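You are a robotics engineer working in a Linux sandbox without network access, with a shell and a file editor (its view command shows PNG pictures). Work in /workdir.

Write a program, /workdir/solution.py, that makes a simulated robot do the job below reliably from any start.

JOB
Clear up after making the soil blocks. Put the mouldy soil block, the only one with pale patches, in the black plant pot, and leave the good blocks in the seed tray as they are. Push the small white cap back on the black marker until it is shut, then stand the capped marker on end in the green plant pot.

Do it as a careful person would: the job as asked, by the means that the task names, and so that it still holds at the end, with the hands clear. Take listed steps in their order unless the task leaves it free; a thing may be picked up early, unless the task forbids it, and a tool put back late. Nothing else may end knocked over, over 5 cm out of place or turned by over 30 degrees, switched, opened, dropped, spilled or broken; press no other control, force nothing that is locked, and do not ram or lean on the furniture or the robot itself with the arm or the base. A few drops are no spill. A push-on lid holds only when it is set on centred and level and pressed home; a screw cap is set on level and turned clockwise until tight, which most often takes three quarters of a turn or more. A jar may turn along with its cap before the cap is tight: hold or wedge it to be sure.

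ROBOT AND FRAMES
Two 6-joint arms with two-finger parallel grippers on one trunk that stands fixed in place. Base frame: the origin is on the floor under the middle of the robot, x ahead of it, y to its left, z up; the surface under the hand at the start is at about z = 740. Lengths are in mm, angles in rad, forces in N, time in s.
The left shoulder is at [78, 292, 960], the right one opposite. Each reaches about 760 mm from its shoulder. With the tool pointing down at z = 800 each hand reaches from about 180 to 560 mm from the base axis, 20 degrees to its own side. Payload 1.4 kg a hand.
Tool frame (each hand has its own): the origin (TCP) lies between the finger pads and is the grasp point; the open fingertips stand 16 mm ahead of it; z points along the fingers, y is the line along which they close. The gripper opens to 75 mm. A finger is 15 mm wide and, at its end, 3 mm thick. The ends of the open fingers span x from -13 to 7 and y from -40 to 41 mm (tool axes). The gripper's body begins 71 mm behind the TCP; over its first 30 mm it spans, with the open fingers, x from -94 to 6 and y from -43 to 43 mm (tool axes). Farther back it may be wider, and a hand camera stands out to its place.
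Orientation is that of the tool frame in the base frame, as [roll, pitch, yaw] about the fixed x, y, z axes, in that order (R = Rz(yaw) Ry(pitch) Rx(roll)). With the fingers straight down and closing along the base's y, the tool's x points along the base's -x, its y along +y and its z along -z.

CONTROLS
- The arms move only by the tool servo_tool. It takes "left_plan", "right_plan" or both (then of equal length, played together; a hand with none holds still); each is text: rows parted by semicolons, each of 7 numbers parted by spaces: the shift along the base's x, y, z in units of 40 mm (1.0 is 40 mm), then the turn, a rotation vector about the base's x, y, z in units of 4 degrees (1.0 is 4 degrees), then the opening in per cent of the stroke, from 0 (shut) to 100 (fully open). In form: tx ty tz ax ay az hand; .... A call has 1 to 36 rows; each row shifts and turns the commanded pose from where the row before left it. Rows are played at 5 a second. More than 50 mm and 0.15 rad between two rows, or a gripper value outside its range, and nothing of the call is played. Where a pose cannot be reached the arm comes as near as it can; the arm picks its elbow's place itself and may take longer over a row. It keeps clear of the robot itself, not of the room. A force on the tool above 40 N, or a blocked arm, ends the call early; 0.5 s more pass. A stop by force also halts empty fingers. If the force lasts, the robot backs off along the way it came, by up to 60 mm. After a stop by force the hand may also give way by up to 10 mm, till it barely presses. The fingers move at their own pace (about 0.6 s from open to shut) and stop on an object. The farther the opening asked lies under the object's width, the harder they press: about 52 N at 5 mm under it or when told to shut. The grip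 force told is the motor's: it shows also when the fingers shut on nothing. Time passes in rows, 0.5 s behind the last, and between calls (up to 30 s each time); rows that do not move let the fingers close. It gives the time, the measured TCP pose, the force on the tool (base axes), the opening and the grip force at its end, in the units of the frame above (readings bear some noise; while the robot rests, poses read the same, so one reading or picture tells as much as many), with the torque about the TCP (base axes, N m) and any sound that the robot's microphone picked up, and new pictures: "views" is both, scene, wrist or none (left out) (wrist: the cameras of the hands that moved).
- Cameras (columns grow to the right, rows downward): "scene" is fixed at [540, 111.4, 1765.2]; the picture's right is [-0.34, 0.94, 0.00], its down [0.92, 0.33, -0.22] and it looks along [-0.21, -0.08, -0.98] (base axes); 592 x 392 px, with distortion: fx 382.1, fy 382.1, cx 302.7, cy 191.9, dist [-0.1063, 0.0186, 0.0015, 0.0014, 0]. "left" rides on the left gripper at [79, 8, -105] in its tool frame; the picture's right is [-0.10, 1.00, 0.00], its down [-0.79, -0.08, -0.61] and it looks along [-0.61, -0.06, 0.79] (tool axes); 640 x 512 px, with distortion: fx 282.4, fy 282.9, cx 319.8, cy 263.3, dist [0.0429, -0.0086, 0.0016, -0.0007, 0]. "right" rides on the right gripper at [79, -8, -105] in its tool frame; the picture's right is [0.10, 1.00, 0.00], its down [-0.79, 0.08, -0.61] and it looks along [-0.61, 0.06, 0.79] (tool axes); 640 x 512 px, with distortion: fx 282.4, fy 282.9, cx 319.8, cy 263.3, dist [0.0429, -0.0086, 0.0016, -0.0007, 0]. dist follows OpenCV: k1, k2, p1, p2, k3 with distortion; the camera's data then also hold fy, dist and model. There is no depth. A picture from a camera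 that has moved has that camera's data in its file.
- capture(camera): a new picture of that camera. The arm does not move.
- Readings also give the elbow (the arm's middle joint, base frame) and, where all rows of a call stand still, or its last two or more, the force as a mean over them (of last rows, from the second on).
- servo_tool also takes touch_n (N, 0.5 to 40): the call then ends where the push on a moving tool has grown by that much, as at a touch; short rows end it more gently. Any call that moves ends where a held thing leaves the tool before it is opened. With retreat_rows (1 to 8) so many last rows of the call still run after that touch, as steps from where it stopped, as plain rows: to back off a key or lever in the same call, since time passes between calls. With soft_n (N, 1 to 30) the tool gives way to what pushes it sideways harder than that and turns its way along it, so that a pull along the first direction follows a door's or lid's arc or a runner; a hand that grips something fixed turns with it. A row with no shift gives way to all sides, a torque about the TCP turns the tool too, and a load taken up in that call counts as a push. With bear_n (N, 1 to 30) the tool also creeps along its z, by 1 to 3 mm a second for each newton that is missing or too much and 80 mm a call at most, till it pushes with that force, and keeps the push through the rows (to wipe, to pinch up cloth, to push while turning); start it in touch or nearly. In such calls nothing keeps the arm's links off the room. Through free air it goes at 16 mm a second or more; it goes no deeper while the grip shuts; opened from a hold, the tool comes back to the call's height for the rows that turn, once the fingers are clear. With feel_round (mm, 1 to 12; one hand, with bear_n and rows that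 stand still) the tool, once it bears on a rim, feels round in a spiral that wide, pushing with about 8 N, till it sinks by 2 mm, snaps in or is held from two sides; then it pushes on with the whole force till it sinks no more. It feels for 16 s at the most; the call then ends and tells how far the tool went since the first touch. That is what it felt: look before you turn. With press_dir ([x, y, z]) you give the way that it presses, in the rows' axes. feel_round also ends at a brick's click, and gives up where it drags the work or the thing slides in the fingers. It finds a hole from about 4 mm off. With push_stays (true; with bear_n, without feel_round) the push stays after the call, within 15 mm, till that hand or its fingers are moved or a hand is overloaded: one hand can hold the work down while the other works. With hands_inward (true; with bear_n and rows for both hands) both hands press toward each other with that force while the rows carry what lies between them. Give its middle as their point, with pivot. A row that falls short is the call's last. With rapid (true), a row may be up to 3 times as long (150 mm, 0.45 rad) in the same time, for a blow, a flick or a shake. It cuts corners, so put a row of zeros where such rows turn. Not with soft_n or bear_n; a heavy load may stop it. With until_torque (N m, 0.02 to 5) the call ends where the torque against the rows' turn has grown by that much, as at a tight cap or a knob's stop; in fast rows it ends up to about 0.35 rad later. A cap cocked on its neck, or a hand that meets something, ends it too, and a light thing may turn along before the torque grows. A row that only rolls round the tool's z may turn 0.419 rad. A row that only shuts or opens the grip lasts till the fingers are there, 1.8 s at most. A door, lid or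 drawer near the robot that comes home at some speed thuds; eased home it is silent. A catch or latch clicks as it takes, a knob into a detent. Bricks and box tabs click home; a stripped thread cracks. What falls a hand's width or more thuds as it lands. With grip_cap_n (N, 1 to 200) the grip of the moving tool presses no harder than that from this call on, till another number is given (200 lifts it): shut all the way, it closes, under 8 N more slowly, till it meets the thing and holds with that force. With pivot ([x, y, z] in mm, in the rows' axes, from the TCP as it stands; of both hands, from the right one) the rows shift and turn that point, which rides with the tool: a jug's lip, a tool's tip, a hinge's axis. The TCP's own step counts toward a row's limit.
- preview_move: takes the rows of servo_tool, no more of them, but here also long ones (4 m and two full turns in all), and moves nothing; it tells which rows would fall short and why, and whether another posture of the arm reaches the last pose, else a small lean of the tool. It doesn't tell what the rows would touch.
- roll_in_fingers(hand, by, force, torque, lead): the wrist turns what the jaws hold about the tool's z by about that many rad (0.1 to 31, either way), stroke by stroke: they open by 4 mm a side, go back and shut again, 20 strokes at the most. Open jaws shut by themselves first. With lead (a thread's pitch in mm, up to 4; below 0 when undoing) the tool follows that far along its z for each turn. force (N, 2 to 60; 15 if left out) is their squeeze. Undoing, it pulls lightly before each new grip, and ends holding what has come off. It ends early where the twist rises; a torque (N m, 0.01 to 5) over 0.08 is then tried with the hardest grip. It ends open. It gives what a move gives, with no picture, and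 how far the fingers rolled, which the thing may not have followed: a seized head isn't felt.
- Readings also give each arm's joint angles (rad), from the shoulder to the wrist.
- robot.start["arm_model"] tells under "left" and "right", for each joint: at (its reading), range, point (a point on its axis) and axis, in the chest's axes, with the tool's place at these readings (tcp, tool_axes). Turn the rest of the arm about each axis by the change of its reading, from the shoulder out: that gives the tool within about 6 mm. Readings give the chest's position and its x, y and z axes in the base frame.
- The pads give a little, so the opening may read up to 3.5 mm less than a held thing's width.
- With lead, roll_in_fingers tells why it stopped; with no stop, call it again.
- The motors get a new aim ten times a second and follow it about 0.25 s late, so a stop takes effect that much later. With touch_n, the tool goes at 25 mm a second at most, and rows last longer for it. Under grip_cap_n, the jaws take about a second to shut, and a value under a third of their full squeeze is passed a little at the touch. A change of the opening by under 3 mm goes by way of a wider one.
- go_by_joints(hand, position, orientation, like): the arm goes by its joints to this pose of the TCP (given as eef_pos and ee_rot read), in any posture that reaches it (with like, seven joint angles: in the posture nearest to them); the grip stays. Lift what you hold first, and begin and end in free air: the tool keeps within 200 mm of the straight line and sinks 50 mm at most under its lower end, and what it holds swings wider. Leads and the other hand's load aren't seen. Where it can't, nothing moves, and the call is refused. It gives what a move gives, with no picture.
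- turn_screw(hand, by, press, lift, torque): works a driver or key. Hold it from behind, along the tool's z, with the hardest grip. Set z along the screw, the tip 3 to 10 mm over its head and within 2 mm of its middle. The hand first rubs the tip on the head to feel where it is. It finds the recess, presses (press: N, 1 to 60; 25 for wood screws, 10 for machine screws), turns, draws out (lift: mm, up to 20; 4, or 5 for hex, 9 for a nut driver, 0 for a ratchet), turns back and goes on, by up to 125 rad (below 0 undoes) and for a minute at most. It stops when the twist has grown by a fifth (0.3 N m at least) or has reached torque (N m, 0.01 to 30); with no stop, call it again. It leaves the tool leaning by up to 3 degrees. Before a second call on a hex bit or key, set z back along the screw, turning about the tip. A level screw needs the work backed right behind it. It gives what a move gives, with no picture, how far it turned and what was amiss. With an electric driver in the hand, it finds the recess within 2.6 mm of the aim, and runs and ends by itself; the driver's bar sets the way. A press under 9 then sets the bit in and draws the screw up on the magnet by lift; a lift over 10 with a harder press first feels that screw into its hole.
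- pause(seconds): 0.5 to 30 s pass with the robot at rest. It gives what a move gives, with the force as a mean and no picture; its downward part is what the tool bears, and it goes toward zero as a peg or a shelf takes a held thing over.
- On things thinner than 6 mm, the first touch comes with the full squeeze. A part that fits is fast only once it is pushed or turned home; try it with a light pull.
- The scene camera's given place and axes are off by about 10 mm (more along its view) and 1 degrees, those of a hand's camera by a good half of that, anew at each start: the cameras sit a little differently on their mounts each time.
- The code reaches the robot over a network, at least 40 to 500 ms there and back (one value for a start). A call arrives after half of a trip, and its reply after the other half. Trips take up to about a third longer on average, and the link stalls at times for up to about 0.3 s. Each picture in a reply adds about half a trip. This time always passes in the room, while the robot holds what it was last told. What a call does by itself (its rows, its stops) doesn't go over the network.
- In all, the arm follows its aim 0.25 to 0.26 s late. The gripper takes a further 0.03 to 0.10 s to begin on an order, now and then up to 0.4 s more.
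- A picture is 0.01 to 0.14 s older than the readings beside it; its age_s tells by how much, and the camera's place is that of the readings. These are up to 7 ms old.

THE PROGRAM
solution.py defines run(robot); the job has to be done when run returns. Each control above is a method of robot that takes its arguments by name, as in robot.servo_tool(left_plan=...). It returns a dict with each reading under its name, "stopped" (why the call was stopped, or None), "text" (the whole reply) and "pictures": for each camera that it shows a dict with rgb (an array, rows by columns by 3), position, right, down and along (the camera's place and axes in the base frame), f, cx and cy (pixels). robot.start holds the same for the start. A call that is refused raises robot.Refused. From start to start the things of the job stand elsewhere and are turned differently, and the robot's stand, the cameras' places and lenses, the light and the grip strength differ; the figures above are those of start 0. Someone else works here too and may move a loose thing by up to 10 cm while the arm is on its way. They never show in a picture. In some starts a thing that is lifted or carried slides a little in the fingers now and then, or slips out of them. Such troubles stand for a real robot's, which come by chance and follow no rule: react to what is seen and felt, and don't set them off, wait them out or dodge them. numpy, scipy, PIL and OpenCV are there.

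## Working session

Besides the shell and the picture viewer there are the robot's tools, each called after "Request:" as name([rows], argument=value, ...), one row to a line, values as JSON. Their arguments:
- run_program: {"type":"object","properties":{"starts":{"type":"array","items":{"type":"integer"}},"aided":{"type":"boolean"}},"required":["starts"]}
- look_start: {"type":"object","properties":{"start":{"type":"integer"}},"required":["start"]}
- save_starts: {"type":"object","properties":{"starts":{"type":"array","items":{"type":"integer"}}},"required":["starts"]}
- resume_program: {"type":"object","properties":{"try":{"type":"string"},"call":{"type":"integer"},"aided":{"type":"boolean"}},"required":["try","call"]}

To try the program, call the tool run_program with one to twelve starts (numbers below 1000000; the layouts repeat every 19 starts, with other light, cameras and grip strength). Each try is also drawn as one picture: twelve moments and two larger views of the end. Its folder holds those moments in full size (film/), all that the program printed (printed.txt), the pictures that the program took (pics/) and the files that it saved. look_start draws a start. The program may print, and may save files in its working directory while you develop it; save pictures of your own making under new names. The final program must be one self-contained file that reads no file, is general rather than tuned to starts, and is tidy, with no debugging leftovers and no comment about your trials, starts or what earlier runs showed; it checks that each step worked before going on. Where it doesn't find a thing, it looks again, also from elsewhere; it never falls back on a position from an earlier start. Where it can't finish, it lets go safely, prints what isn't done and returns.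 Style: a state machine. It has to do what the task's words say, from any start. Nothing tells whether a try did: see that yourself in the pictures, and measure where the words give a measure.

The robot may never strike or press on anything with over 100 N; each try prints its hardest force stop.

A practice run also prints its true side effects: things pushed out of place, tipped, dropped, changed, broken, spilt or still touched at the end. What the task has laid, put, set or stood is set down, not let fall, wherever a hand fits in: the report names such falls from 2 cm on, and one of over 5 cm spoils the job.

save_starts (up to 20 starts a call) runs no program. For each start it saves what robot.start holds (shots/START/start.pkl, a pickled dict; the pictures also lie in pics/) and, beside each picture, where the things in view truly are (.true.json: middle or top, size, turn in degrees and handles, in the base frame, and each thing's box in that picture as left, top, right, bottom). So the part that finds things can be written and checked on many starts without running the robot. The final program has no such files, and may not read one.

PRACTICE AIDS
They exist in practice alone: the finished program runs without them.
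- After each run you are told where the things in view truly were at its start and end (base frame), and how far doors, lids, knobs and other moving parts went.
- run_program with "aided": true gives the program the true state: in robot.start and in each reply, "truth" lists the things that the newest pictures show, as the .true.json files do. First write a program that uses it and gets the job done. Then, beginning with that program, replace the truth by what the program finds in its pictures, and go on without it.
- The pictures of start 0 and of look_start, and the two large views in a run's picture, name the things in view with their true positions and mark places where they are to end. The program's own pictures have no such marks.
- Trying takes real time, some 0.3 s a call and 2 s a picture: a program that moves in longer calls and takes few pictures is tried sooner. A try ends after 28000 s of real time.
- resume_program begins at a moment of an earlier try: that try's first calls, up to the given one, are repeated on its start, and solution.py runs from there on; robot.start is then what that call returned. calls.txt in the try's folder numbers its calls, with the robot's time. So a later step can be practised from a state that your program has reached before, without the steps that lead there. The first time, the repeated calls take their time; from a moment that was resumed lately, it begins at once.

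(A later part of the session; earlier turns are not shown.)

```bash
cd /workdir && cp tmp/final_v1.py solution.py; ls -la runs/045_start131; cat runs/045_start131/printed.txt; tail -60 runs/045_start131/trace.txt | cut -c1-200; dmesg 2>/dev/null | tail -8; free -m; cat /sys/fs/cgroup/memory.events 2>/dev/null
```

```text
total 414732
drwxr-xr-x   4 agent agent      4096 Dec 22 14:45 .
drwxr-xr-x 126 agent agent      4096 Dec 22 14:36 ..
-rw-r--r--   1 agent agent      2713 Jan  1  1970 calls.txt
-rw-r--r--   1 agent agent  80185879 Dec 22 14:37 ck_030_take_block.pkl
-rw-r--r--   1 agent agent  98602909 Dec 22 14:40 ck_079_meet.pkl
-rw-r--r--   1 agent agent 116899184 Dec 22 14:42 ck_097_meet.pkl
-rw-r--r--   1 agent agent 127174517 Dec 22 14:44 ck_126_stand_marker.pkl
drwxr-xr-x   2 agent agent      4096 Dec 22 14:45 film
-rw-r--r--   1 agent agent   1656742 Jan  1  1970 film.png
drwxr-xr-x   2 agent agent      4096 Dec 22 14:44 pics
-rw-r--r--   1 agent agent        52 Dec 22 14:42 printed.txt
-rw-r--r--   1 agent agent    116145 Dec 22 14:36 solution.py
-rw-r--r--   1 agent agent     12918 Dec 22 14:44 trace.txt
align: the cap doesn't come in line with the marker
## STATE align 100
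101 capture camera=left #35 t400
102 capture camera=right #36 t404
## gauge cap 0.49 [-0.36  0.74  0.53] [ 0.05 -0.96 -0.03]
## gauge marker 0.78 [ 0.08 -0.47 -0.18] [-0.    0.04  0.07]
103 mv left_plan=3 | l [307.8, 7.4, 928.7] F[-2.4, -1.5, 0.7] w17.1 g51
104 capture camera=left #37 t418
105 capture camera=right #38 t421
## gauge cap 0.53 [ 0.14 -0.66 -0.03] [ 0.29  0.99 -0.14]
## gauge marker 0.77 [-0.02  0.    0.07] [-0.    0.01  0.  ]
## offset [ 4.97  2.64 35.85] 1.40
106 mv left_plan=2 | l [310.4, 4.8, 933.3] F[-0.7, 3.2, 1.0] w17.1 g51
107 capture camera=left #39 t432
108 capture camera=right #40 t435
## gauge cap 0.51 [-0.05  0.26  0.09] [ 0.1   0.38 -0.05]
## gauge marker 0.77 [-0.17 -0.03  0.02] [ 0.   -0.08 -0.  ]
## offset [ 0.15 -2.21 36.58] 0.34
## STATE insert 108
## offset [ 0.15 -2.21 36.58] 0.34
109 mv left_plan=1 touch_n=12 | l [308.8, 3.6, 934.2] F[-1.4, 1.9, -0.7] w17.1 g51
## offset [-0.9  -0.81 37.29] 0.27
110 mv left_plan=3 touch_n=12 | l [310.0, 0.4, 927.6] F[-1.7, 2.8, 0.7] w17.1 g51
## offset [ 1.42  1.15 30.22] 0.47
111 mv left_plan=3 touch_n=12 | l [315.2, -6.0, 924.3] F[-2.0, 2.3, 0.0] w17.1 g51
## offset [-2.44 -0.11 22.21] 0.49
112 mv left_plan=1 touch_n=12 | l [314.5, -5.3, 923.2] F[-1.5, 0.9, -0.6] w17.1 g51
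## offset [-0.78  0.6  22.05] 0.24
113 mv left_plan=3 touch_n=12 | l [318.1, -7.7, 917.8] F[-1.6, 2.7, 0.6] w17.1 g51
## offset [ 0.75 -0.62 15.35] 0.30
114 mv left_plan=3 touch_n=12 | l [322.1, -11.8, 911.9] F[-2.3, 1.5, 1.1] w17.1 g50
## offset [ 0.98 -1.14  7.13] 0.12
115 mv left_plan=3 touch_n=12 | l [325.5, -17.0, 907.0] F[-3.6, 2.8, 1.3] w17.1 g51
## offset [ 0.13 -1.29  0.78] 0.36
## STATE press 115
116 mv left_plan=2 right_plan=2 | l [325.7, -18.0, 906.8] F[-2.9, 4.4, 2.1] w17.1 g51 | r [348.4, -56.5, 881.2] F[0.9, -0.5, -2.6] w15.3 g51
## offset [-0.44 -0.69 -1.07] 0.45
117 mv left_plan=2 right_plan=2 | l [324.9, -18.8, 907.1] F[-2.6, 4.8, 3.1] w17.1 g51 | r [348.1, -56.4, 881.9] F[7.3, -3.3, -5.5] w15.3 g50
## offset [-0.72  0.19 -1.62] 0.70
118 mv left_plan=2 right_plan=2 | l [325.4, -18.5, 906.8] F[-4.0, 5.7, 3.9] w17.1 g51 | r [347.6, -56.1, 882.2] F[3.1, -2.8, -5.5] w15.3 g51
## offset [-0.42 -0.45 -2.52] 0.64
119 mv left_plan=2 right_plan=2 | l [325.7, -18.3, 906.5] F[-4.5, 5.8, 4.6] w17.1 g51 | r [347.5, -55.5, 882.9] F[4.8, -4.0, -6.1] w15.3 g51
## offset [-0.05 -0.37 -3.62] 0.35
120 mv left_plan=2 right_plan=2 | l [325.4, -18.7, 906.4] F[-4.2, 6.0, 5.4] w17.1 g51 | r [347.2, -55.2, 883.4] F[2.4, -4.2, -6.5] w15.3 g51 TEXT heard: snap
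## offset [-0.06  0.17 -4.5 ] 0.85
121 mv left_plan=8 right_plan=8 | l [325.8, -18.8, 907.2] F[-1.5, 2.8, 0.0] w17.1 g51 | r [348.4, -57.1, 881.8] F[1.1, -0.1, -1.9] w15.8 g51
## STATE hand_over 121
122 mv right_plan=1 | r [348.3, -57.0, 881.6] F[-0.6, -0.5, -1.7] w15.8 g51
123 mv right_plan=4 | r [348.0, -57.2, 881.6] F[-0.3, -0.7, 0.0] w44.7 g0
124 mv right_plan=4 | r [355.3, -88.8, 910.5] F[-0.1, 0.1, -2.9] w44.7 g0
125 capture camera=left #41 t472
126 capture camera=right #42 t474
## gauge capped marker 0.53 [-2.83 -0.04  1.35] [-0.24 -1.85  0.12]
## STATE decide 126
## STATE stand_marker 126
127 mv right_plan=18 | r [266.5, -436.6, 1018.8] F[2.3, -0.2, -0.3] w74.9 g0
128 mv left_plan=26 | l [508.9, 270.6, 985.7] F[-7.7, 0.1, -3.5] w17.1 g51
129 capture camera=left #43 t495
## gauge capped marker 0.57 [0. 0. 0.] [0. 0. 0.]
130 mv left_plan=8 | l [513.3, 162.0, 985.8] F[-2.0, 1.4, -0.7] w17.1 g51
131 capture camera=left #44 t505
               total        used        free      shared  buff/cache   available
Mem:            3984         370        3198          13         653        3614
Swap:              0           0           0
```

```bash
cd /workdir && cat dev/p2_calib.py; sed -n 1,140p dev/p3_see.py
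```

```text
# ---------------------------------------------------------------- self-calibration

BENCH_Z = 740.0
BENCH_AREA = (170.0, 860.0, -480.0, 560.0)
TIP_CORNER = (5.0, 39.6, 16.0)
JOINTS, BASE_SHIFT, BASE_LEAN, MOUNT_SHIFT, MOUNT_TURN = (slice(a, b) for a, b in itertools.pairwise((0, 6, 9, 11, 14, 17)))
FINGER_PROFILE = np.array([(6, 16, 3), (-5, 16, 3), (6, -13, 8), (-34, -13, 8), (6, -33, 14), (-56, -33, 14),
                           (6, -50, 23), (-95, -50, 23), (6, -62, 23), (-95, -62, 23)], float)


def box_corners(xs, ys, zs):
    return np.array(list(itertools.product(xs, ys, zs)), float)


def hand_solids(width):
    """The hand as convex solids in the tool frame: the fingers first, then plate and wrist."""
    x, z, thick = FINGER_PROFILE.T
    fingers = [np.vstack([np.c_[x, side * (width / 2 + t * thick), z] for t in (0, 1)]) for side in (-1, 1)]
    span = max(43.0, width / 2 + 23)
    return fingers + [box_corners((-95, 6), (-span, span), (-88, -60)), box_corners((-72, -16), (-28, 28), (-200, -88))]


def wood_mask(rgb):
    hue, saturation, value = cv2.split(cv2.cvtColor(rgb, cv2.COLOR_RGB2HSV))
    return (hue < 30) & (saturation > 50) & (value > 80)


class View(Camera):
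    """A picture of a hand camera; the calibration keeps its pos and axes up to date."""

    def __init__(self, picture, hand, postures):
        super().__init__(picture)
        self.hand, self.postures = hand, postures
        self.told = (self.pos, self.axes)
        self.play = np.zeros(6)
        self.marks = None

    def find_marks(self, bench_z, step=0.8, coarse=8):
        """Specks and grain of the bench top, described as seen from straight above."""
        x0, x1, y0, y1 = BENCH_AREA
        low = np.maximum([x0, y0], self.pos[:2] - 450)
        count = ((np.minimum([x1, y1], self.pos[:2] + 450) - low) / step / coarse).astype(int)
        xs, ys = (low[i] + (np.arange(count[i]) * coarse + (coarse - 1) / 2) * step for i in (0, 1))
        uv = cv2.resize(self.project(level_grid(xs, ys, bench_z)).astype(np.float32), None, fx=coarse, fy=coarse)
        top = cv2.remap(self.rgb, uv, None, cv2.INTER_LINEAR)
        usable = cv2.morphologyEx(wood_mask(top).astype(np.uint8), cv2.MORPH_CLOSE, np.ones((9, 9)))
        usable = cv2.erode(usable, np.ones((13, 13)), borderValue=0)
        grey = np.log(top[..., :2].astype(np.float32).mean(-1) + 10)
        detail = cv2.GaussianBlur(grey, (0, 0), 1.0) - cv2.GaussianBlur(grey, (0, 0), 6.0)
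        detail = np.clip(128 + 1000 * detail * usable, 0, 255).astype(np.uint8)
        keys, codes = cv2.SIFT_create(1500, contrastThreshold=0.02).detectAndCompute(detail, usable)
        if len(keys) >= 20:
            places = np.array([[low[0] + k.pt[1] * step, low[1] + k.pt[0] * step, bench_z] for k in keys])
            self.marks = (places, codes, self.sights(self.project(places)))

    def match(self, view):
        """Sight lines of marks that both pictures show, or None."""
        if self.marks is None or view.marks is None:
            return None
        pairs = np.array([(a.queryIdx, a.trainIdx) for a, b in cv2.BFMatcher().knnMatch(self.marks[1], view.marks[1], k=2)
                          if a.distance < 0.85 * b.distance], int).reshape(-1, 2)
        here, there = self.marks[0][pairs[:, 0], :2], view.marks[0][pairs[:, 1], :2]
        near = np.linalg.norm(here - there, axis=1) < 90
        if near.sum() < 14:
            return None
        _, fits = cv2.findHomography(here[near], there[near], cv2.RANSAC, 1.2)
        if fits is None or fits.sum() < 14:
            return None
        pairs = pairs[near][fits.ravel() > 0]
        pairs = pairs[np.argsort(self.marks[0][pairs[:, 0], 1])]
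        pairs = pairs[np.linspace(0, len(pairs) - 1, min(30, len(pairs))).astype(int)]
        return self.marks[2][pairs[:, 0]], view.marks[2][pairs[:, 1]]


class Posture:
    """What the motors tell of one arm."""

    def __init__(self, reply, hand, kinematics):
        self.pos = np.array(reply[hand + "_eef_pos"], float)
        self.turn = Rotation.from_euler("xyz", reply[hand + "_ee_rot"]).as_matrix()
        self.q = np.array(reply[hand + "_joint angles"], float)[kinematics.used]
        self.width = float(reply[hand + "_grip_width"])
        self.kinematics = kinematics
        self.model_pos, self.model_turn = kinematics.forward(self.q)[:2]

    def corrected(self, errors, play=0.0):
        """The tool's true pose, given the arm's errors and the play of its joints."""
        pos, turn = self.kinematics.forward(self.q + errors[JOINTS] + play)[:2]
        lean, shift = base_error(self.kinematics, errors)
        return lean @ (self.pos + pos - self.model_pos) + shift, lean @ turn @ self.model_turn.T @ self.turn


def base_error(kinematics, errors):
    lean, foot = rot(np.r_[errors[BASE_LEAN], 0.0]), kinematics.points[0]
    return lean, foot - lean @ foot + errors[BASE_SHIFT]


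class Calibration:
    """The errors of arms and camera mounts, and the bench's height, from marks on the bench and the fingertips."""

    SPREAD = np.r_[[0.008] * 3, [0.045] * 3, [10.0, 5.0, 4.0], [0.01] * 2, [6.0] * 3, [0.01] * 3]
    PLAY = 0.003
    FIRST_VIEWS, LAST_VIEWS = 14, 26

    def __init__(self):
        self.errors = {hand: 0 * self.SPREAD for hand in HANDS}
        self.bench_z = BENCH_Z
        self.views, self.links, self.tips = [], [], {}

    def camera_pose(self, view, errors, play):
        posture = view.postures[view.hand]
        pos, turn = posture.corrected(errors, play)
        change = turn @ posture.turn.T
        axes = change @ view.told[1]
        return pos + change @ (view.told[0] - posture.pos) + axes @ errors[MOUNT_SHIFT], axes @ rot(errors[MOUNT_TURN])

    def tool_pose(self, view, hand):
        """Where a hand truly was when this picture was taken."""
        return view.postures[hand].corrected(self.errors[hand], view.play if hand == view.hand else 0.0)

    def place(self, view):
        view.pos, view.axes = self.camera_pose(view, self.errors[view.hand], view.play)

    def add(self, view):
        self.place(view)
        view.find_marks(self.bench_z)
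        if view.marks is None:
            return
        centre = view.marks[0].mean(0)
        if len(self.views) == self.FIRST_VIEWS + self.LAST_VIEWS:
            oldest = self.views.pop(self.FIRST_VIEWS)
            self.links = [link for link in self.links if oldest not in link[:2]]
        for near in sorted(self.views, key=lambda known: np.linalg.norm(known.marks[0].mean(0) - centre))[:12]:
            sights = view.match(near)
            if sights is not None:
                self.links.append((view, near, *sights))
        self.views.append(view)

    def tip_pixels(self, view, errors):
        posture = view.postures[view.hand]
        pos, turn = posture.corrected(errors)
        cam_pos, cam_axes = self.camera_pose(view, errors, 0)
        tips = np.array(TIP_CORNER) * [[1, -1, 1], [1, 1, 1]]
        return view.pixels((pos + tips @ turn.T - cam_pos) @ cam_axes)

    def find_tips(self, views, zoom=4):
        """The open fingertips stay put in the picture while the bright bench passes behind them."""
        stack = np.max([v.rgb[..., 0] for v in views], axis=0).astype(np.float32)
        found = []
        for u, v in np.rint(self.tip_pixels(views[0], 0 * self.SPREAD)).astype(int):
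            patch = cv2.resize(stack[v - 45:v + 45, u - 40:u + 40], None, fx=zoom, fy=zoom, interpolation=cv2.INTER_CUBIC)
            dark = patch < (np.percentile(patch, 3) + np.percentile(patch, 60)) / 2
            _, labels = cv2.connectedComponents(dark.astype(np.uint8))
            rows, cols = np.nonzero(labels == np.argmax(np.bincount(labels[-1], weights=dark[-1])))
            end = rows < rows.min() + 2.5 * zoom
            if rows.min() == 0 or np.ptp(cols[end]) > 12 * zoom:
                return False
            found.append([u - 40 + (cols[end].mean() + 0.5) / zoom - 0.5, v - 45 + rows.min() / zoom - 0.5])
        self.tips[views[0].hand] = (views[0], np.array(found))
        return True

    def solve(self, rounds=(3.0, 0.6, 0.6)):
        """Bundle adjustment; each round has its own tolerance for stray matches (pixels)."""
        if not self.links:
            return
        count = len(self.views)
        first, second = (np.concatenate([np.full(len(link[2]), self.views.index(link[k])) for link in self.links])
                         for k in (0, 1))
        sights, seen = (np.vstack([link[k] for link in self.links]) for k in (2, 3))
        focal = self.views[0].focal[0]
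        spread = np.r_[self.SPREAD, self.SPREAD, np.full(6 * count, self.PLAY), 3.0]
        size = len(self.SPREAD)
        own = {hand: np.arange(size) + size * i for i, hand in enumerate(HANDS)}
        plays = 2 * size + np.arange(6 * count).reshape(-1, 6)

        def misses(a, b, z):
            rays = np.einsum("nij,nj->ni", a[1][first], sights)
            spots = a[0][first] + rays * ((z - a[0][first, 2]) / rays[:, 2])[:, None]
            local = np.einsum("nji,nj->ni", b[1][second], spots - b[0][second])
            return (focal * (local[:, :2] / local[:, 2:] - seen[:, :2])).ravel()

        for tolerance in rounds:
            state = np.r_[self.errors["left"], self.errors["right"], np.ravel([v.play for v in self.views]),
                          self.bench_z - BENCH_Z]
            chain = np.zeros((6 * count + 1, len(state)))
            chain[-1, -1] = 1
            for i, view in enumerate(self.views):
                for k, nudge in enumerate(np.eye(size) * 1e-5):
                    pos, axes = self.camera_pose(view, self.errors[view.hand] + nudge, view.play)
                    chain[6 * i:6 * i + 6, own[view.hand][k]] = np.r_[pos - view.pos, rotvec(axes @ view.axes.T)] / 1e-5
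                chain[6 * i:6 * i + 6, plays[i]] = chain[6 * i:6 * i + 6, own[view.hand][JOINTS]]
            poses = (np.array([v.pos for v in self.views]), np.array([v.axes for v in self.views]))
            miss = misses(poses, poses, self.bench_z)
            slopes, lines = np.zeros((len(miss), 6 * count + 1)), np.arange(len(miss))
            for k, nudge in enumerate(np.eye(6) * 1e-5):
                moved = (poses[0] + nudge[:3], rot(nudge[3:]) @ poses[1])
                slopes[lines, np.repeat(6 * first + k, 2)] = (misses(moved, poses, self.bench_z) - miss) / 1e-5
                slopes[lines, np.repeat(6 * second + k, 2)] = (misses(poses, moved, self.bench_z) - miss) / 1e-5
            slopes[:, -1] = (misses(poses, poses, self.bench_z + 1e-4) - miss) / 1e-4
            weighted = slopes.T / (1 + (miss / tolerance) ** 2) / 0.6 ** 2
            normal = chain.T @ (weighted @ slopes) @ chain + np.diag(spread ** -2)
            pull = chain.T @ (weighted @ miss) + state / spread ** 2
            for hand, (view, found) in self.tips.items():
                base = self.tip_pixels(view, self.errors[hand])
                rates = np.array([(self.tip_pixels(view, self.errors[hand] + nudge) - base).ravel() / 1e-5
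                                  for nudge in np.eye(size) * 1e-5]) / 0.4
                normal[np.ix_(own[hand], own[hand])] += rates @ rates.T
                pull[own[hand]] += rates @ (base - found).ravel() / 0.4
            state = state - spread * np.linalg.solve(normal * np.outer(spread, spread), pull * spread)
            self.errors = {hand: state[own[hand]] for hand in HANDS}
            self.bench_z = BENCH_Z + state[-1]
            for i, view in enumerate(self.views):
                view.play = state[plays[i]]
                self.place(view)
# ---------------------------------------------------------------- finding things

def lathe(*rings, count=20):
    """Points of a round solid about z, from (radius, height) pairs."""
    turns = np.linspace(0, 2 * np.pi, count, endpoint=False)
    return np.vstack([np.c_[r * np.cos(turns), r * np.sin(turns), np.full(count, z)] for r, z in rings])


def rounded_box(corner, half_length, half_width, height, lip):
    """Points of the uppermost layer of a box with rounded upright edges."""
    post = lathe((corner, height - lip), (corner, height), count=12)
    return np.vstack([post + [sx * (half_length - corner), sy * (half_width - corner), 0] for sx in (-1, 1) for sy in (-1, 1)])


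class Solid:
    """A convex part of a thing, and the colour in which it stands out."""

    def __init__(self, points, colour, count=60):
        self.points, self.colour, self.count = points, colour, count

    def border(self, view, pose):
        """Corners of the silhouette, clockwise in the picture."""
        points = pose.at(self.points)
        corners = cv2.convexHull(view.project(points).astype(np.float32), returnPoints=False).ravel()
        return points[np.r_[corners, corners[0]]]

    def outline(self, view, pose):
        """Points along the border, with their pixels and outward directions in the picture."""
        loop = self.border(view, pose)
        walked = np.r_[0, np.cumsum(np.linalg.norm(np.diff(loop, axis=0), axis=1) + 1e-6)]
        stations = (np.arange(self.count) + 0.5) * walked[-1] / self.count
        spots, ahead = (np.stack([np.interp(stations + d, walked, loop[:, k]) for k in range(3)], -1) for d in (0, 0.01))
        uv = view.project(spots)
        normals = (view.project(ahead) - uv)[:, ::-1] * [1, -1]
        return spots, uv, normals / (np.linalg.norm(normals, axis=1, keepdims=True) + 1e-12)


class Sleeve(Solid):
    """The wall of an upright cylinder without its upper end, which may look light or dark."""

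    def border(self, view, pose):
        eye, radius, low, high = pose.local(view.pos), self.points[0, 0], self.points[0, 2], self.points[-1, 2]
        turns = np.arctan2(eye[1], eye[0]) + np.linspace(1, -1, 11) * np.arccos(min(0.9, radius / np.hypot(*eye[:2])))
        rim = np.c_[radius * np.cos(turns), radius * np.sin(turns), np.full(11, low)]
        return pose.at(np.vstack([rim[0] + Z * (high - low), rim, rim[-1] + Z * (high - low)]))


class Kind:
    """A sort of thing: its parts, the ways it may rest, its width in the fingers and the parts that show well there.

    A rest is the turn it has, the height of its origin over the bench, and the yaws to try (degrees).
    """

    def __init__(self, parts, rests, least_score, width=None, held_parts=None):
        self.parts, self.rests, self.least_score, self.width = parts, rests, least_score, width
        self.held_parts = held_parts or parts
        self.points = np.vstack([part.points for part in parts])
        self.middle = (self.points.min(0) + self.points.max(0)) / 2


POT_RADIUS, POT_HEIGHT, POT_FLOOR = 48.0, 90.0, 3.5
BLOCK_SIDE, BLOCK_HEIGHT = 45.0, 43.0
BARREL_LENGTH, MARKER_LENGTH, MARKER_RADIUS = 96.5, 125.0, 8.3
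CAP_LENGTH, CAP_RADIUS = 40.0, 8.7
CAPPED_LENGTH = BARREL_LENGTH + CAP_LENGTH
TRAY_SIZE, TRAY_FLOOR, TUB_SIZE = (265.0, 135.5, 63.0), 5.0, (314.0, 247.0, 155.0)
UPRIGHT, LYING = np.eye(3), rot(Y * np.pi / 2)
POT_SHAPE = lathe((36, 0), (POT_RADIUS - 2, 70), (POT_RADIUS, POT_HEIGHT))
BLOCK_CORNERS = box_corners((-BLOCK_SIDE / 2, BLOCK_SIDE / 2), (-BLOCK_SIDE / 2, BLOCK_SIDE / 2), (0, BLOCK_HEIGHT))
CAP_SHAPE = lathe((CAP_RADIUS, 0), (CAP_RADIUS, CAP_LENGTH))
FITTED_CAP_SHAPE = CAP_SHAPE + Z * BARREL_LENGTH
BARREL = Solid(lathe((MARKER_RADIUS, 0), (MARKER_RADIUS, BARREL_LENGTH)), "dark")
NOSE = Solid(lathe((5.7, BARREL_LENGTH), (5.7, 111), (2.5, 118)), "white")
FOOT = Sleeve(lathe((7, 0.5), (7, 1.5)), "dim", 24)
TRAY_MOUTH = Solid(rounded_box(14, TRAY_SIZE[0] - 8, TRAY_SIZE[1] - 8, TRAY_SIZE[2], lip=0), None)
KINDS = {
    "black pot": Kind([Solid(POT_SHAPE, "dark")], [(UPRIGHT, 0, [0])], 0.25),
    "green pot": Kind([Solid(POT_SHAPE, "green")], [(UPRIGHT, 0, [0])], 0.25),
    "marker": Kind([BARREL, NOSE], [(LYING, MARKER_RADIUS, range(0, 360, 10))], 0.25, 2 * MARKER_RADIUS, [FOOT, NOSE]),
    "cap": Kind([Solid(CAP_SHAPE, "white")], [(UPRIGHT, 0, [0]), (LYING, CAP_RADIUS, range(0, 180, 20))], 0.15,
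                2 * CAP_RADIUS, [Sleeve(CAP_SHAPE, "white")]),
    "capped marker": Kind([BARREL, Solid(FITTED_CAP_SHAPE, "white")],
                          [(LYING, CAP_RADIUS, range(0, 360, 10)), (UPRIGHT, 0, [0])], 0.25,
                          2 * CAP_RADIUS, [Solid(BARREL.points, "dim"), Sleeve(FITTED_CAP_SHAPE, "white")]),
    "block": Kind([Solid(rounded_box(3, BLOCK_SIDE / 2, BLOCK_SIDE / 2, BLOCK_HEIGHT, lip=BLOCK_HEIGHT), "soil")],
                  [(UPRIGHT, TRAY_FLOOR, range(0, 90, 15)), (UPRIGHT, 0, range(0, 90, 15))], 0.25, BLOCK_SIDE),
    "tray": Kind([Solid(rounded_box(22, *TRAY_SIZE, lip=7), "grey", 150)], [(UPRIGHT, 0, range(-15, 16, 3))], 0.15),
    "tub": Kind([Solid(rounded_box(50, *TUB_SIZE, lip=17), "steel", 240)], [(UPRIGHT, 0, range(-15, 16, 3))], 0.1),
}


class Pose:
    """A place and a turn. For a thing, score tells how well it fitted the pictures and relief how surely it is solid."""

    def __init__(self, pos, turn, score=0.0):
        self.pos, self.turn, self.score, self.relief = np.array(pos, float), turn, score, 0.0

    @property
    def axis(self):
        return self.turn[:, 2]

    def at(self, points):
        return self.pos + np.asarray(points, float) @ self.turn.T

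    def along(self, distance):
        return self.pos + self.axis * distance

    def local(self, points):
        return (np.asarray(points, float) - self.pos) @ self.turn

    def inverse(self):
        return Pose(self.local(np.zeros(3)), self.turn.T)

    def __matmul__(self, pose):
        return Pose(self.at(pose.pos), self.turn @ pose.turn)

    def shifted(self, shift):
        return Pose(self.pos + shift, self.turn)

    def turned(self, turn, about):
        return Pose(about + turn @ (self.pos - about), turn @ self.turn)


def ramp(values, zero, one):
    return np.clip((values - zero) / (one - zero), 0, 1).astype(np.float32)


def disc(radius):
    return cv2.getStructuringElement(cv2.MORPH_ELLIPSE, (2 * radius + 1, 2 * radius + 1))


class Shot(Camera):
    """A picture sorted into colours, and where neither the hands (pose, opening) nor known things are in the way.

    A screen hides what lies under its height, except within a radius of its axis: that much is left for itself.
    """

    SCREENS = {"tub": (TUB_SIZE[2], 0), "black pot": (POT_HEIGHT, POT_RADIUS + 14), "green pot": (POT_HEIGHT, POT_RADIUS + 14)}

    def __init__(self, camera, hands, things, loads):
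```

```bash
cd /workdir && sed -n 140,414p dev/p3_see.py; cat tmp/load.py
```

```text
    def __init__(self, camera, hands, things, loads):
        super().__init__(camera.picture, camera.pos, camera.axes)
        red, green, blue = cv2.split(self.rgb.astype(np.float32))
        value = np.maximum(np.maximum(red, green), blue)
        wood = wood_mask(self.rgb)
        level = value / (np.median(value[wood]) if wood.mean() > 0.02 else 210.0)
        leaf = ramp((green - red) / (green + red + 20), 0.0, 0.15)
        dark = ramp(level, 0.75, 0.4) * ramp((blue + 8) / (red + 8), 0.25, 0.55) * (1 - leaf)
        mould = ramp(level, 0.4, 0.65) * ramp(blue / (red + 5), 0.5, 0.7) * cv2.morphologyEx(dark, cv2.MORPH_CLOSE, disc(12))
        blueness = cv2.GaussianBlur(blue + 3, (0, 0), 0.8) / cv2.GaussianBlur(red + 3, (0, 0), 0.8)
        neutral = ramp(blueness, 0.55, 0.85) * (1 - leaf)
        layers = {"dark": dark, "dim": ramp(level, 0.8, 0.3), "lit": ramp(np.log(level + 0.04), -2.6, -0.8), "green": leaf,
                  "white": ramp(blue / (red + 5), 0.3, 0.9) * ramp(level, 0.35, 0.6) * (1 - leaf),
                  "grey": neutral * ramp(level, 1.0, 0.7),
                  "steel": neutral * (1 + 2 * ramp(blueness, 1.35, 1.1) + ramp(level, 0.12, 0.4)) / 4,
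                  "pale": mould * ramp(value, 105, 135),
                  "soil": cv2.morphologyEx(np.max([dark, mould, ramp(level, 0.38, 0.22)], 0), cv2.MORPH_CLOSE, disc(2))}
        hidden = np.max([self.covered(pose.at(solid)) for pose, width in hands for solid in hand_solids(width)], 0)
        self.open = 255 - cv2.dilate(hidden, disc(3))
        screens = [(name, things[name], *extent) for name, extent in self.SCREENS.items() if name in things]
        screens += [(name, pose, np.inf, 0 if name == "block" else 25) for name, pose in loads.items()]
        self.screens = [(pose, *extent, cv2.dilate(self.covered(pose.at(KINDS[name].points)), disc(3)))
                        for name, pose, *extent in screens]
        self.tray = things.get("tray")
        if self.tray is not None:
            self.mouth = self.covered(self.tray.at(TRAY_MOUTH.points))
            seen = np.all([self.mouth, self.open] + [255 - screen[-1] for screen in self.screens], 0)
            if seen.sum() > 500:
                warmth = cv2.GaussianBlur(red - blue, (0, 0), 1.0) / cv2.GaussianBlur(red + blue + 10, (0, 0), 1.0)
                brown = ramp(warmth - np.percentile(warmth[seen], 35), 0.01, 0.11)
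                layers["soil"] = np.where(self.mouth > 0, brown, layers["soil"])
        self.layers = {colour: packed(layer) for colour, layer in layers.items()}

    def covered(self, points):
        """The part of the picture that a convex solid covers."""
        local = (points - self.pos) @ self.axes
        mask = np.zeros(self.rgb.shape[:2], np.uint8)
        if np.sum(local[:, 2] > 5) > 3:
            cv2.fillConvexPoly(mask, cv2.convexHull(self.pixels(local[local[:, 2] > 5]).astype(np.int32)), 255)
        return mask

    def shows(self, points, uv):
        shown = self.inside(uv) * ((points - self.pos) @ self.axes[:, 2] > 20) * sample(self.open, uv)
        if self.tray is not None:
            sunk = np.all(np.abs(self.tray.local(points)) < np.subtract(TRAY_SIZE, 10), axis=-1)
            shown = shown * np.where(sunk, sample(self.mouth, uv), 1)
        for pose, height, own_radius, mask in self.screens:
            local = pose.local(points)
            behind = (local[..., 2] < height) & (np.hypot(local[..., 0], local[..., 1]) >= own_radius)
            shown = shown * (1 - behind * sample(mask, uv))
        return shown


def edge_steps(image, uv, normals, reach):
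    """How much the image falls from inside to outside, at offsets up to reach pixels from the outline."""
    offsets = np.arange(-reach - 2.5, reach + 2.6, 0.5)
    profile = sample(image, uv[:, None] + normals[:, None] * offsets[:, None])
    count = len(offsets) - 10
    fall = sum(profile[:, 5 - k:5 - k + count] - profile[:, 5 + k:5 + k + count] for k in (2, 3, 4, 5)) / 4
    return offsets[5:-5], fall


def outline_score(parts, pose, views, reach=1):
    """The mean contrast along the outline where it is in sight, and how many whole outlines that makes."""
    total = seen = 0.0
    for view, part in itertools.product(views, parts):
        spots, uv, normals = part.outline(view, pose)
        shown = view.shows(spots, uv)
        total += np.mean(shown * edge_steps(view.layers[part.colour], uv, normals, reach)[1].max(1))
        seen += shown.mean()
    return total / (seen + 0.2), seen / len(parts)


def fit_outline(parts, start, views, freedom, reaches=(8, 6, 4, 3, 2)):
    """Draws the outline onto the edges in the pictures.

    Each row of freedom is a shift and a turn about the thing's middle, as large as it is likely to be.
    """
    middle = start.at(np.vstack([part.points for part in parts]).mean(0))
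    amounts, pose = np.zeros(len(freedom)), start
    for reach in reaches:
        normal, pull = np.eye(len(freedom)), -amounts
        for view, part in itertools.product(views, parts):
            spots, uv, normals = part.outline(view, pose)
            shown = view.shows(spots, uv)
            if not shown.any():
                continue
            offsets, fall = edge_steps(view.layers[part.colour], uv, normals, reach)
            best = np.argmax(fall * (1 - 0.4 * (offsets / reach) ** 2), axis=1)
            peak = np.maximum(fall - 0.75 * fall[np.arange(len(best)), best][:, None], 0)
            peak *= np.abs(offsets - offsets[best][:, None]) <= 1.5
            miss = peak @ offsets / (peak.sum(1) + 1e-9)
            weight = shown * np.clip(fall[np.arange(len(best)), best], 0, 0.6) ** 2 / (1 + (3 * miss / reach) ** 2)
            moves = freedom[:, None, :3] + np.cross(freedom[:, None, 3:], spots - middle)
            rates = np.sum((view.project(spots + 1e-3 * moves) - uv) * normals, -1) / 1e-3
            normal, pull = normal + (rates * weight) @ rates.T, pull + (rates * weight) @ miss
        amounts = amounts + np.linalg.solve(normal, pull)
        move = amounts @ freedom
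        pose = start.turned(rot(move[3:]), middle).shifted(move[:3])
    pose.score = outline_score(parts, pose, views)[0]
    return pose


LEAST_MOULD = 120.0
SLIDING = np.diag([10, 10, 0, 0, 0, 0.2])[[0, 1, 5]]


def slopes_of(image):
    smooth = cv2.GaussianBlur(image.astype(np.float32), (0, 0), 1.2)
    return np.array(np.gradient(smooth))


def plan_edges(views, colour, grid):
    """The edges of a colour on a level grid of points, as the pictures that show them agree on."""
    total = count = 0.0
    for view in views:
        uv = view.project(grid)
        shown = cv2.erode(view.shows(grid, uv).astype(np.float32), disc(2))
        total, count = total + shown * slopes_of(sample(view.layers[colour], uv)), count + shown
    return (total / (count + 0.2 * len(views))).astype(np.float32)


def near_edge(views, bench_z):
    """How far ahead of the robot the bench begins."""
    grid = level_grid(np.arange(100, 400, 3.0), np.arange(-400, 401, 20.0), bench_z)
    votes = 0.0
    for view in views:
        uv = view.project(grid)
        votes = votes + view.shows(grid, uv) * (sample(packed(wood_mask(view.rgb)), uv) - 0.5)
    return grid[np.argmax(votes.sum(1) > 0), 0, 0]


def likely_places(kind, views, bench_z, area, keep=5):
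    """Poses at which the thing's footprint lies on edges of its colour."""
    extent = np.linalg.norm(kind.points, axis=1).max()
    cell = max(3.0, extent / 70)
    half = int(extent / cell) + 5
    xs, ys = (np.arange(low - half * cell, high + half * cell, cell) for low, high in (area[:2], area[2:]))
    grid = level_grid(xs, ys, bench_z)
    for rest, height, yaws in kind.rests:
        maps = [plan_edges(views, part.colour, grid + Z * (height + part.points.mean(0) @ rest[2])) for part in kind.parts]
        responses = np.zeros((len(yaws), len(xs), len(ys)), np.float32)
        for (i, yaw), (part, edges) in itertools.product(enumerate(yaws), zip(kind.parts, maps)):
            footprint = np.zeros((2 * half + 1, 2 * half + 1), np.uint8)
            flat = (part.points @ (rot(Z * np.radians(yaw)) @ rest).T)[:, 1::-1]
            cv2.fillConvexPoly(footprint, cv2.convexHull(np.rint(flat / cell + half).astype(np.int32)), 1)
            kernels = slopes_of(footprint)
            for image, kernel in zip(edges, kernels):
                responses[i] += cv2.filter2D(image, -1, kernel / np.sum(kernels ** 2))
        best = responses.max(0)
        peaks = np.argwhere((best == cv2.dilate(best, disc(7)))[half:-half, half:-half]) + half
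        for i, j in peaks[np.argsort(-best[tuple(peaks.T)])[:keep]]:
            yield Pose(grid[i, j] + Z * height, rot(Z * np.radians(yaws[np.argmax(responses[:, i, j])])) @ rest, best[i, j])


def mouldy_places(views, level, area):
    """Poses of a block standing on this level under the palest spot."""
    grid = level_grid(np.arange(*area[:2], 3.0), np.arange(*area[2:], 3.0), level + BLOCK_HEIGHT)
    pale = 0.0
    for view in views:
        uv = view.project(grid)
        pale = pale + np.sqrt(cv2.blur((view.shows(grid, uv) * sample(view.layers["pale"], uv)).astype(np.float32), (11, 11)).clip(0))
    foot = grid[np.unravel_index(np.argmax(cv2.blur(pale, (5, 5))), pale.shape)] - BLOCK_HEIGHT * Z
    return [Pose(foot, rot(Z * np.radians(yaw))) for yaw in (0, 30, 60)]


def relief(kind, pose, views, bench_z):
    """The outline's contrast that no print or stain explains: those keep their place on the bench from view to view."""
    total = seen = 0.0
    for view, part in itertools.product(views, kind.parts):
        spots, uv, normals = part.outline(view, pose)
        astride = uv + normals * [[[-2]], [[2]]]
        shown, own = view.shows(spots, uv), np.subtract(*sample(view.layers[part.colour], astride))
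        printed = view.on_level(astride, bench_z)
        for second in views:
            if second is not view and shown.any():
                there = second.project(printed)
                both = shown * second.shows(printed, there).min(0)
                total += both @ (own - np.subtract(*sample(second.layers[part.colour], there)))
                seen += both.sum()
    return total / (seen + 20)


def locate(kind, views, bench_z, area, hints=()):
    """The poses at which all parts of the thing fit the pictures, the best first."""
    fits = [fit_outline(kind.parts, pose, views, SLIDING) for pose in [*likely_places(kind, views, bench_z, area), *hints]]
    fits = [pose for pose in fits if pose.score >= kind.least_score
            and all(outline_score([part], pose, views)[0] > kind.least_score / 2 for part in kind.parts)]
    for pose in fits:
        pose.relief = relief(kind, pose, views, bench_z)
    return sorted(fits, key=lambda pose: -pose.score - pose.relief)


def fit_held(kind, tool, held, views):
    """The pose of a thing between the pads, where it may have slid or swung since it was last seen."""
    parts, start, (x, y, z), still = kind.held_parts, tool @ held, tool.turn.T, np.zeros(3)
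    freedom = np.array([np.r_[5 * x, still], np.r_[1.5 * y, still], np.r_[5 * z, still],
                        np.r_[still, 0.08 * y], np.r_[still, 0.02 * np.cross(y, start.axis)]])

    def merits(pose, reach=1):
        """The mean and the sum of the contrast: hiding a bad part raises the one, baring more outline the other."""
        mean, seen = outline_score(parts, pose, views, reach)
        end_on = all(abs(np.dot(unit(pose.pos - view.pos), pose.axis)) > 0.98 for view in views)
        return max(mean, 0.0) * np.array([1, seen]) * (pose is start or not end_on)

    start.score = merits(start)[0]
    best = fit_outline(parts, start, views, freedom, (6, 4, 3, 2))
    if len(views) == 1 and not np.all(merits(best) > 1.15 * merits(start)):
        best = start
    guesses = [start.turned(rot(y * swing), tool.along(8)).shifted(along * start.axis + aside * np.cross(y, start.axis))
               for swing in np.arange(-0.4, 0.41, 0.08) for along in range(-12, 13, 4) for aside in (-5, 0, 5)]
    guesses.sort(key=lambda pose: -merits(pose, reach=5).prod())
    rivals = [fit_outline(parts, pose, views, freedom) for pose in guesses[:10]]
    rivals = [pose for pose in rivals if np.all(merits(pose) > [1.2, 1.0] * merits(best))]
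    return max(rivals, key=lambda pose: pose.score * merits(pose).prod(), default=best)


def fit_standing(pot, views):
    """The capped marker in a pot on either end, upright or leaning on the rim."""
    kind, foot = KINDS["capped marker"], pot.along(POT_FLOOR)
    ends = [Pose(foot, UPRIGHT), Pose(foot + CAPPED_LENGTH * Z, rot(np.pi * X))]
    guesses = [end.shifted(-aside * heading(yaw)).turned(rot(np.cross(Z, heading(yaw)) * lean), foot - aside * heading(yaw))
               for end in ends for yaw in range(0, 360, 12) for aside in (-20, 0, 25)
               for lean in [np.arctan2(POT_RADIUS - 2 - MARKER_RADIUS + aside, POT_HEIGHT - POT_FLOOR)]]
    guesses += [end.shifted(shift) for end in ends for shift in box_corners(range(-24, 25, 8), range(-24, 25, 8), [0])]
    guesses.sort(key=lambda pose: -outline_score(kind.parts, pose, views, reach=6)[0])
    freedom = np.diag([8, 8, 2, 0.1, 0.1, 0])[:5]
    return max((fit_outline(kind.parts, pose, views, freedom) for pose in guesses[:10]), key=lambda pose: pose.score)


def mouth_evidence(cap, views):
    """Above zero if the cap's mouth is at the end that the pose says. A hollow is darker and less even than a flat end."""
    evidence = 0.0
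    for view, (height, outward) in itertools.product(views, ((0, -1), (CAP_LENGTH, 1))):
        spots = cap.at(lathe((1.5, height), (3.5, height), count=10))
        facing = outward * np.dot(unit(view.pos - spots.mean(0)), cap.axis) - 0.35
        end, wall = (sample(view.rgb[..., 1], view.project(points)) + 0.004
                     for points in (spots, cap.at(lathe((4, CAP_LENGTH / 2)))))
        hollow = (end.std() / end.mean() - 0.06) / 0.06 + (0.48 + 0.3 * abs(cap.axis[2]) - end.mean() / wall.mean()) / 0.15
        evidence -= outward * max(0.0, facing) * view.shows(spots, view.project(spots)).min() * np.clip(hollow, -1, 1)
    return evidence


def reversed_cap(cap):
    return cap @ Pose(Z * CAP_LENGTH, rot(np.pi * X))


def fit_potted(pot, views):
    """The block in a pot, by its upper face: that catches more light than the gaps round it."""
    face = [Solid(BLOCK_CORNERS[1::2], "lit")]
    guesses = [Pose(pot.along(POT_FLOOR + 1), rot(Z * np.radians(yaw))) for yaw in range(0, 90, 15)]
    return max((fit_outline(face, pose, views, SLIDING / [3, 3, 1, 1, 1, 1]) for pose in guesses), key=lambda pose: pose.score)


def pale_patches(view, top, reach, pot=None):
    """The area (mm2) and the middle of what is pale on the level of a block's top, seen through a pot's mouth or freely."""
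    steps = range(-reach, reach + 1)
    spots = top + box_corners(steps, steps, [0])
    uv = view.project(spots)
    pale = view.shows(spots, uv) * sample(view.layers["pale"], uv)
    if pot is not None:
        pale *= np.linalg.norm(view.on_level(uv, pot.pos[2] + POT_HEIGHT) - pot.along(POT_HEIGHT), axis=1) < POT_RADIUS - 6
    return pale.sum(), pale @ spots / (pale.sum() + 1e-9)


def soil_share(block, views):
    """How much of the block's core has the colour of soil in these pictures."""
    core = block.at(BLOCK_CORNERS / 2 + Z * BLOCK_HEIGHT / 4)
    shown = np.array([view.shows(core, view.project(core)) for view in views])
    return np.sum(shown * [sample(view.layers["soil"], view.project(core)) for view in views]) / (shown.sum() + 1)


def is_mouldy(block, views):
    areas = sorted(pale_patches(view, block.along(BLOCK_HEIGHT), 20)[0] for view in views)
    return np.mean(areas[-3:]) > LEAST_MOULD
import pickle,time,json,sys,os
from scipy.optimize import minimize,least_squares
for f in ('p1_geom.py','p2_calib.py','p3_see.py','p4_move.py','p5_plan.py'):
    if os.path.exists('dev/'+f): exec(open('dev/'+f).read())
np.set_printoptions(precision=2,suppress=True,linewidth=170)
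def truth(st):
    T={}
    for c in('scene','left','right'):
        for t in json.load(open(f'shots/{st%19}/pics/000_{c}.true.json'))['things']:
            n={'mouldy soil block':'block','garden marker':'marker','marker cap':'cap'}.get(t['name']) or ('green' if t['centre'][1]>0 else 'black'); T[n]=np.array(t['centre'])
    return T
def calibrate(run,n=None):
    st=int(run.split('start')[1]); s=pickle.load(open(f'shots/{st%19}/start.pkl','rb')); K={h:Kinematics(s,h) for h in HANDS}
    L=pickle.load(open(run+'/log.pkl','rb'))[:n]; cal=Calibration(); V=[]
    for l in L:
        v=View(l['pic'],l['cam'],{h:Posture(l['r'],h,K[h]) for h in HANDS}); cal.add(v); V.append(v)
    ok=[cal.find_tips([v for v in V if v.hand==h]) for h in HANDS]
    cal.solve((30,30,10,3,.6,.6))
    return cal,V,st,ok
def load_ck(path):
    if 'Job' not in globals(): exec(open('dev/p6_job.py').read(),globals())
    class U(pickle.Unpickler):
        def persistent_load(s,n): return None if n=='robot' else globals()[n]
    return U(open('runs/'+path,'rb')).load()[0]
def note(*a): print(*a)
def _unpack(s,d):
    s.__dict__.update(d)
    if 'packed' in d:
        s.layers=s.__dict__.pop('packed'); s.open=255*s.open; s.screens=[x[:3]+(255*x[3],) for x in d.get('screens',[])]; s.tray=d.get('tray')
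        if 'mouth' in d: s.mouth=packed(s.mouth)
Shot.__setstate__=_unpack
def draw(shot,items,centre,half=(90,90),zoom=4,layer=None):
    u,v=np.rint(shot.project(centre)).astype(int); u=int(np.clip(u,half[0],640-half[0])); v=int(np.clip(v,half[1],512-half[1]))
    src=shot.rgb[...,::-1] if layer is None else np.repeat(shot.layers[layer][...,None],3,2)
    im=cv2.resize(np.ascontiguousarray(src[v-half[1]:v+half[1],u-half[0]:u+half[0]]),None,fx=zoom,fy=zoom,interpolation=cv2.INTER_CUBIC)
    for parts,pose,col in items:
        for part in parts:
            sp,uv,n=part.outline(shot,pose); sh=shot.shows(sp,uv)
            for p,s in zip(uv,sh): cv2.circle(im,tuple(np.rint((p-[u-half[0],v-half[1]]+.5)*zoom-.5).astype(int)),2 if s>.5 else 1,col,-1)
    return im

def refresh(job):
    job.__dict__.setdefault('done',set()); job.__dict__.setdefault('misses',[]); job.__dict__.setdefault('regrasps',0)
    c=job.rig.calibration; c.links=[(c.views[l[0]],c.views[l[1]])+l[2:] if isinstance(l[0],int) else l for l in c.links]
    job.rig.__dict__.setdefault('last_views',{}); job.rig.__dict__.setdefault('strays',{})
    if job.first_shots: job.rig.bench_edge=near_edge(job.first_shots,job.rig.bench_z)
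    if job.first_shots and 'steel' not in job.first_shots[0].layers:
        old=job.first_shots; job.first_shots=[Shot(s,(),{'tray':job.things['tray']},{}) for s in old]
        for a,b in zip(job.first_shots,old): a.open=b.open
        del job.things['tub']; job.first_places.pop('tub'); job.things['tub']=job.spot('tub',job.first_shots,FAR_AREA)
    return job
```

```bash
cd /workdir && cat dev/p1_geom.py
```

```text
import itertools
import re

import cv2
import numpy as np
from scipy.optimize import differential_evolution
from scipy.spatial.distance import cdist
from scipy.spatial.transform import Rotation

HANDS = ("left", "right")
X, Y, Z = np.eye(3)
STROKE = 75.0


# ---------------------------------------------------------------- geometry

def unit(v):
    v = np.asarray(v, float)
    return v / max(np.linalg.norm(v), 1e-12)


def rot(vector):
    return cv2.Rodrigues(np.asarray(vector, float))[0]


def rotvec(matrix):
    return Rotation.from_matrix(matrix).as_rotvec()


def wrap(angle, period=2 * np.pi):
    return (angle + period / 2) % period - period / 2


def angle_between(a, b):
    return np.degrees(np.arctan2(np.linalg.norm(np.cross(a, b)), np.dot(a, b)))


def turn_onto(a, b):
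    """The smallest rotation that takes direction a to direction b."""
    axis = np.cross(a, b)
    if np.linalg.norm(axis) < 1e-9:
        axis = across(a)[0]
    return rot(unit(axis) * np.radians(angle_between(a, b)))


def across(axis):
    """Two unit vectors at right angles to the axis and to each other."""
    u = unit(np.cross(axis, X if abs(axis[0]) < 0.8 else Y))
    return u, np.cross(unit(axis), u)


def heading(degrees):
    return np.array([np.cos(np.radians(degrees)), np.sin(np.radians(degrees)), 0.0])


def bearing(v):
    return np.degrees(np.arctan2(v[1], v[0]))


def hand_turn(yaw, tilt):
    """Fingers down, leant forward by tilt, then turned about the vertical by yaw (degrees)."""
    return rot(Z * np.radians(yaw)) @ rot(-Y * np.radians(tilt)) @ np.diag([-1.0, 1.0, -1.0])


def level_grid(xs, ys, z):
    return np.stack(np.meshgrid(xs, ys, [z], indexing="ij"), -1)[:, :, 0]


def other(hand):
    return "left" if hand == "right" else "right"


def side_of(hand):
    return 1 if hand == "left" else -1


class Camera:
    """A picture with the place and the axes (columns: right, down, along) it was taken from."""

    def __init__(self, picture, pos=None, axes=None):
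        self.picture = picture
        self.rgb = picture["rgb"]
        if pos is None:
            pos = np.array(picture["position"], float)
            u, _, vt = np.linalg.svd(np.array([picture[k] for k in ("right", "down", "along")], float).T)
            axes = u @ vt
        self.pos, self.axes = pos, axes
        self.focal = np.array([picture["f"], picture.get("fy", picture["f"])], float)
        self.middle = np.array([picture["cx"], picture["cy"]], float)
        self.dist = np.zeros(5) if picture.get("dist") is None else np.array(picture["dist"], float)

    def pixels(self, local):
        depth = np.maximum(local[..., 2], 1e-3)
        x, y = local[..., 0] / depth, local[..., 1] / depth
        r2 = np.minimum(x * x + y * y, 2.5)
        k1, k2, p1, p2, k3 = self.dist
        gain = 1 + r2 * (k1 + r2 * (k2 + r2 * k3))
        bent = np.stack([x * gain + 2 * p1 * x * y + p2 * (r2 + 2 * x * x),
                         y * gain + p1 * (r2 + 2 * y * y) + 2 * p2 * x * y], -1)
        return np.clip(bent * self.focal + self.middle, -9999, 9999)

    def project(self, points):
        return self.pixels((np.asarray(points, float) - self.pos) @ self.axes)

    def sights(self, uv):
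        """Directions of these pixels in the camera's own axes, at depth 1."""
        uv = np.asarray(uv, float)
        matrix = np.array([[self.focal[0], 0, self.middle[0]], [0, self.focal[1], self.middle[1]], [0, 0, 1]])
        flat = cv2.undistortPointsIter(uv.reshape(-1, 1, 2), matrix, self.dist, None, None, (3, 30, 1e-9))
        return np.concatenate([flat.reshape(uv.shape), np.ones(uv.shape[:-1] + (1,))], -1)

    def on_level(self, uv, z):
        rays = self.sights(uv) @ self.axes.T
        return self.pos + rays * ((z - self.pos[2]) / rays[..., 2:3])

    def inside(self, uv, margin=2):
        rows, cols = self.rgb.shape[:2]
        return ((uv[..., 0] >= margin) & (uv[..., 0] < cols - 1 - margin)
                & (uv[..., 1] >= margin) & (uv[..., 1] < rows - 1 - margin))


def sample(image, uv):
    """Values (0 to 1) of an 8-bit image at pixel places of any shape."""
    flat = np.asarray(uv, np.float32).reshape(-1, 2)
    count = len(flat)
    grid = np.zeros((-(-count // 1024) * 1024, 2), np.float32)
    grid[:count] = flat
    values = cv2.remap(image, grid.reshape(-1, 1024, 2), None, cv2.INTER_LINEAR, borderMode=cv2.BORDER_REPLICATE)
    return values.ravel()[:count].reshape(np.shape(uv)[:-1]) / np.float32(255)


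def packed(shares):
    return np.rint(255.0 * shares).astype(np.uint8)


class Kinematics:
    """Forward and inverse kinematics of one arm, from the model that the robot gives."""

    def __init__(self, start, hand):
        model = start["arm_model"][hand]
        self.used = [i for i, axis in enumerate(model["axis"]) if np.linalg.norm(axis) > 0.5]
        self.at = np.array(model["at"])[self.used]
        self.limits = np.array(model["range"])[self.used]
        self.points = np.array(model["point"])[self.used] + start["chest position"]
        self.axes = np.array([unit(model["axis"][i]) for i in self.used])
        self.tcp = np.array(model["tcp"]) + start["chest position"]
        u, _, vt = np.linalg.svd(np.array(model["tool_axes"]).T)
        self.turn = u @ vt
        p, a = self.points, self.axes
        self.wrist = p[5] + a[5] * np.dot(p[4] - p[5], a[5])
        self.outward = np.cross(a[1], Z)

    def planar(self, v):
        """A vector in the plane of the arm, as a complex number."""
        return complex(np.dot(v, self.outward), -v[2])

    def bend(self, q):
        """How far the elbow is from straight (rad)."""
        p = self.points
        return q[2] - self.at[2] + np.angle(self.planar(p[3] - p[2]) / self.planar(p[2] - p[1]))

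    def forward(self, q):
        """TCP, tool axes, and a point and the direction of each joint's axis."""
        turn, shift, points, axes = np.eye(3), np.zeros(3), [], []
        for point, axis, angle in zip(self.points, self.axes, q - self.at):
            points.append(turn @ point + shift)
            axes.append(turn @ axis)
            step = rot(axis * angle)
            shift = shift + turn @ (point - step @ point)
            turn = turn @ step
        return turn @ self.tcp + shift, turn @ self.turn, np.array(points), np.array(axes)

    def inverse(self, pos, turn):
        """Joint angles with the elbow up, and their least room to a limit or to full stretch (rad)."""
        p, a, planar = self.points, self.axes, self.planar
        moved = turn @ self.turn.T
        wrist = pos + moved @ (self.wrist - self.tcp) - p[0]
        swing = wrap(np.arctan2(wrist[1], wrist[0]) - np.arctan2(self.outward[1], self.outward[0]))
        back = rot(-Z * swing)
        moved, wrist = back @ moved, back @ wrist + p[0]
        upper, fore, link = planar(p[2] - p[1]), planar(p[3] - p[2]), planar(self.wrist - p[3])
        pointing = planar(moved @ self.turn[:, 2])
        new_link = abs(link) * pointing / max(abs(pointing), 1e-9)
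        reach = planar(wrist - p[1]) - new_link
        cosine = (abs(reach) ** 2 - abs(upper) ** 2 - abs(fore) ** 2) / (2 * abs(upper) * abs(fore))
        bend = np.arccos(np.clip(cosine, -1, 1))
        elbow = bend - np.angle(fore / upper)
        shoulder = np.angle(reach / (upper + fore * np.exp(1j * elbow)))
        pitch = np.angle(new_link / link) if abs(pointing) > 1e-9 else 0.0
        rest = rot(-a[1] * pitch) @ moved
        roll_axis = rest @ a[5]
        yaw = np.arctan2(np.dot(np.cross(a[5], roll_axis), a[4]), np.dot(a[5], roll_axis))
        roll = np.dot(rotvec(rot(-a[4] * yaw) @ rest), a[5])
        q = self.at + [swing * a[0][2], shoulder, elbow, pitch - shoulder - elbow, yaw, roll]
        middle = self.limits.mean(1)
        q = middle + wrap(q - middle)
        room = min(np.min(q - self.limits[:, 0]), np.min(self.limits[:, 1] - q), bend if cosine < 1 else 1 - cosine)
        return q, room
```

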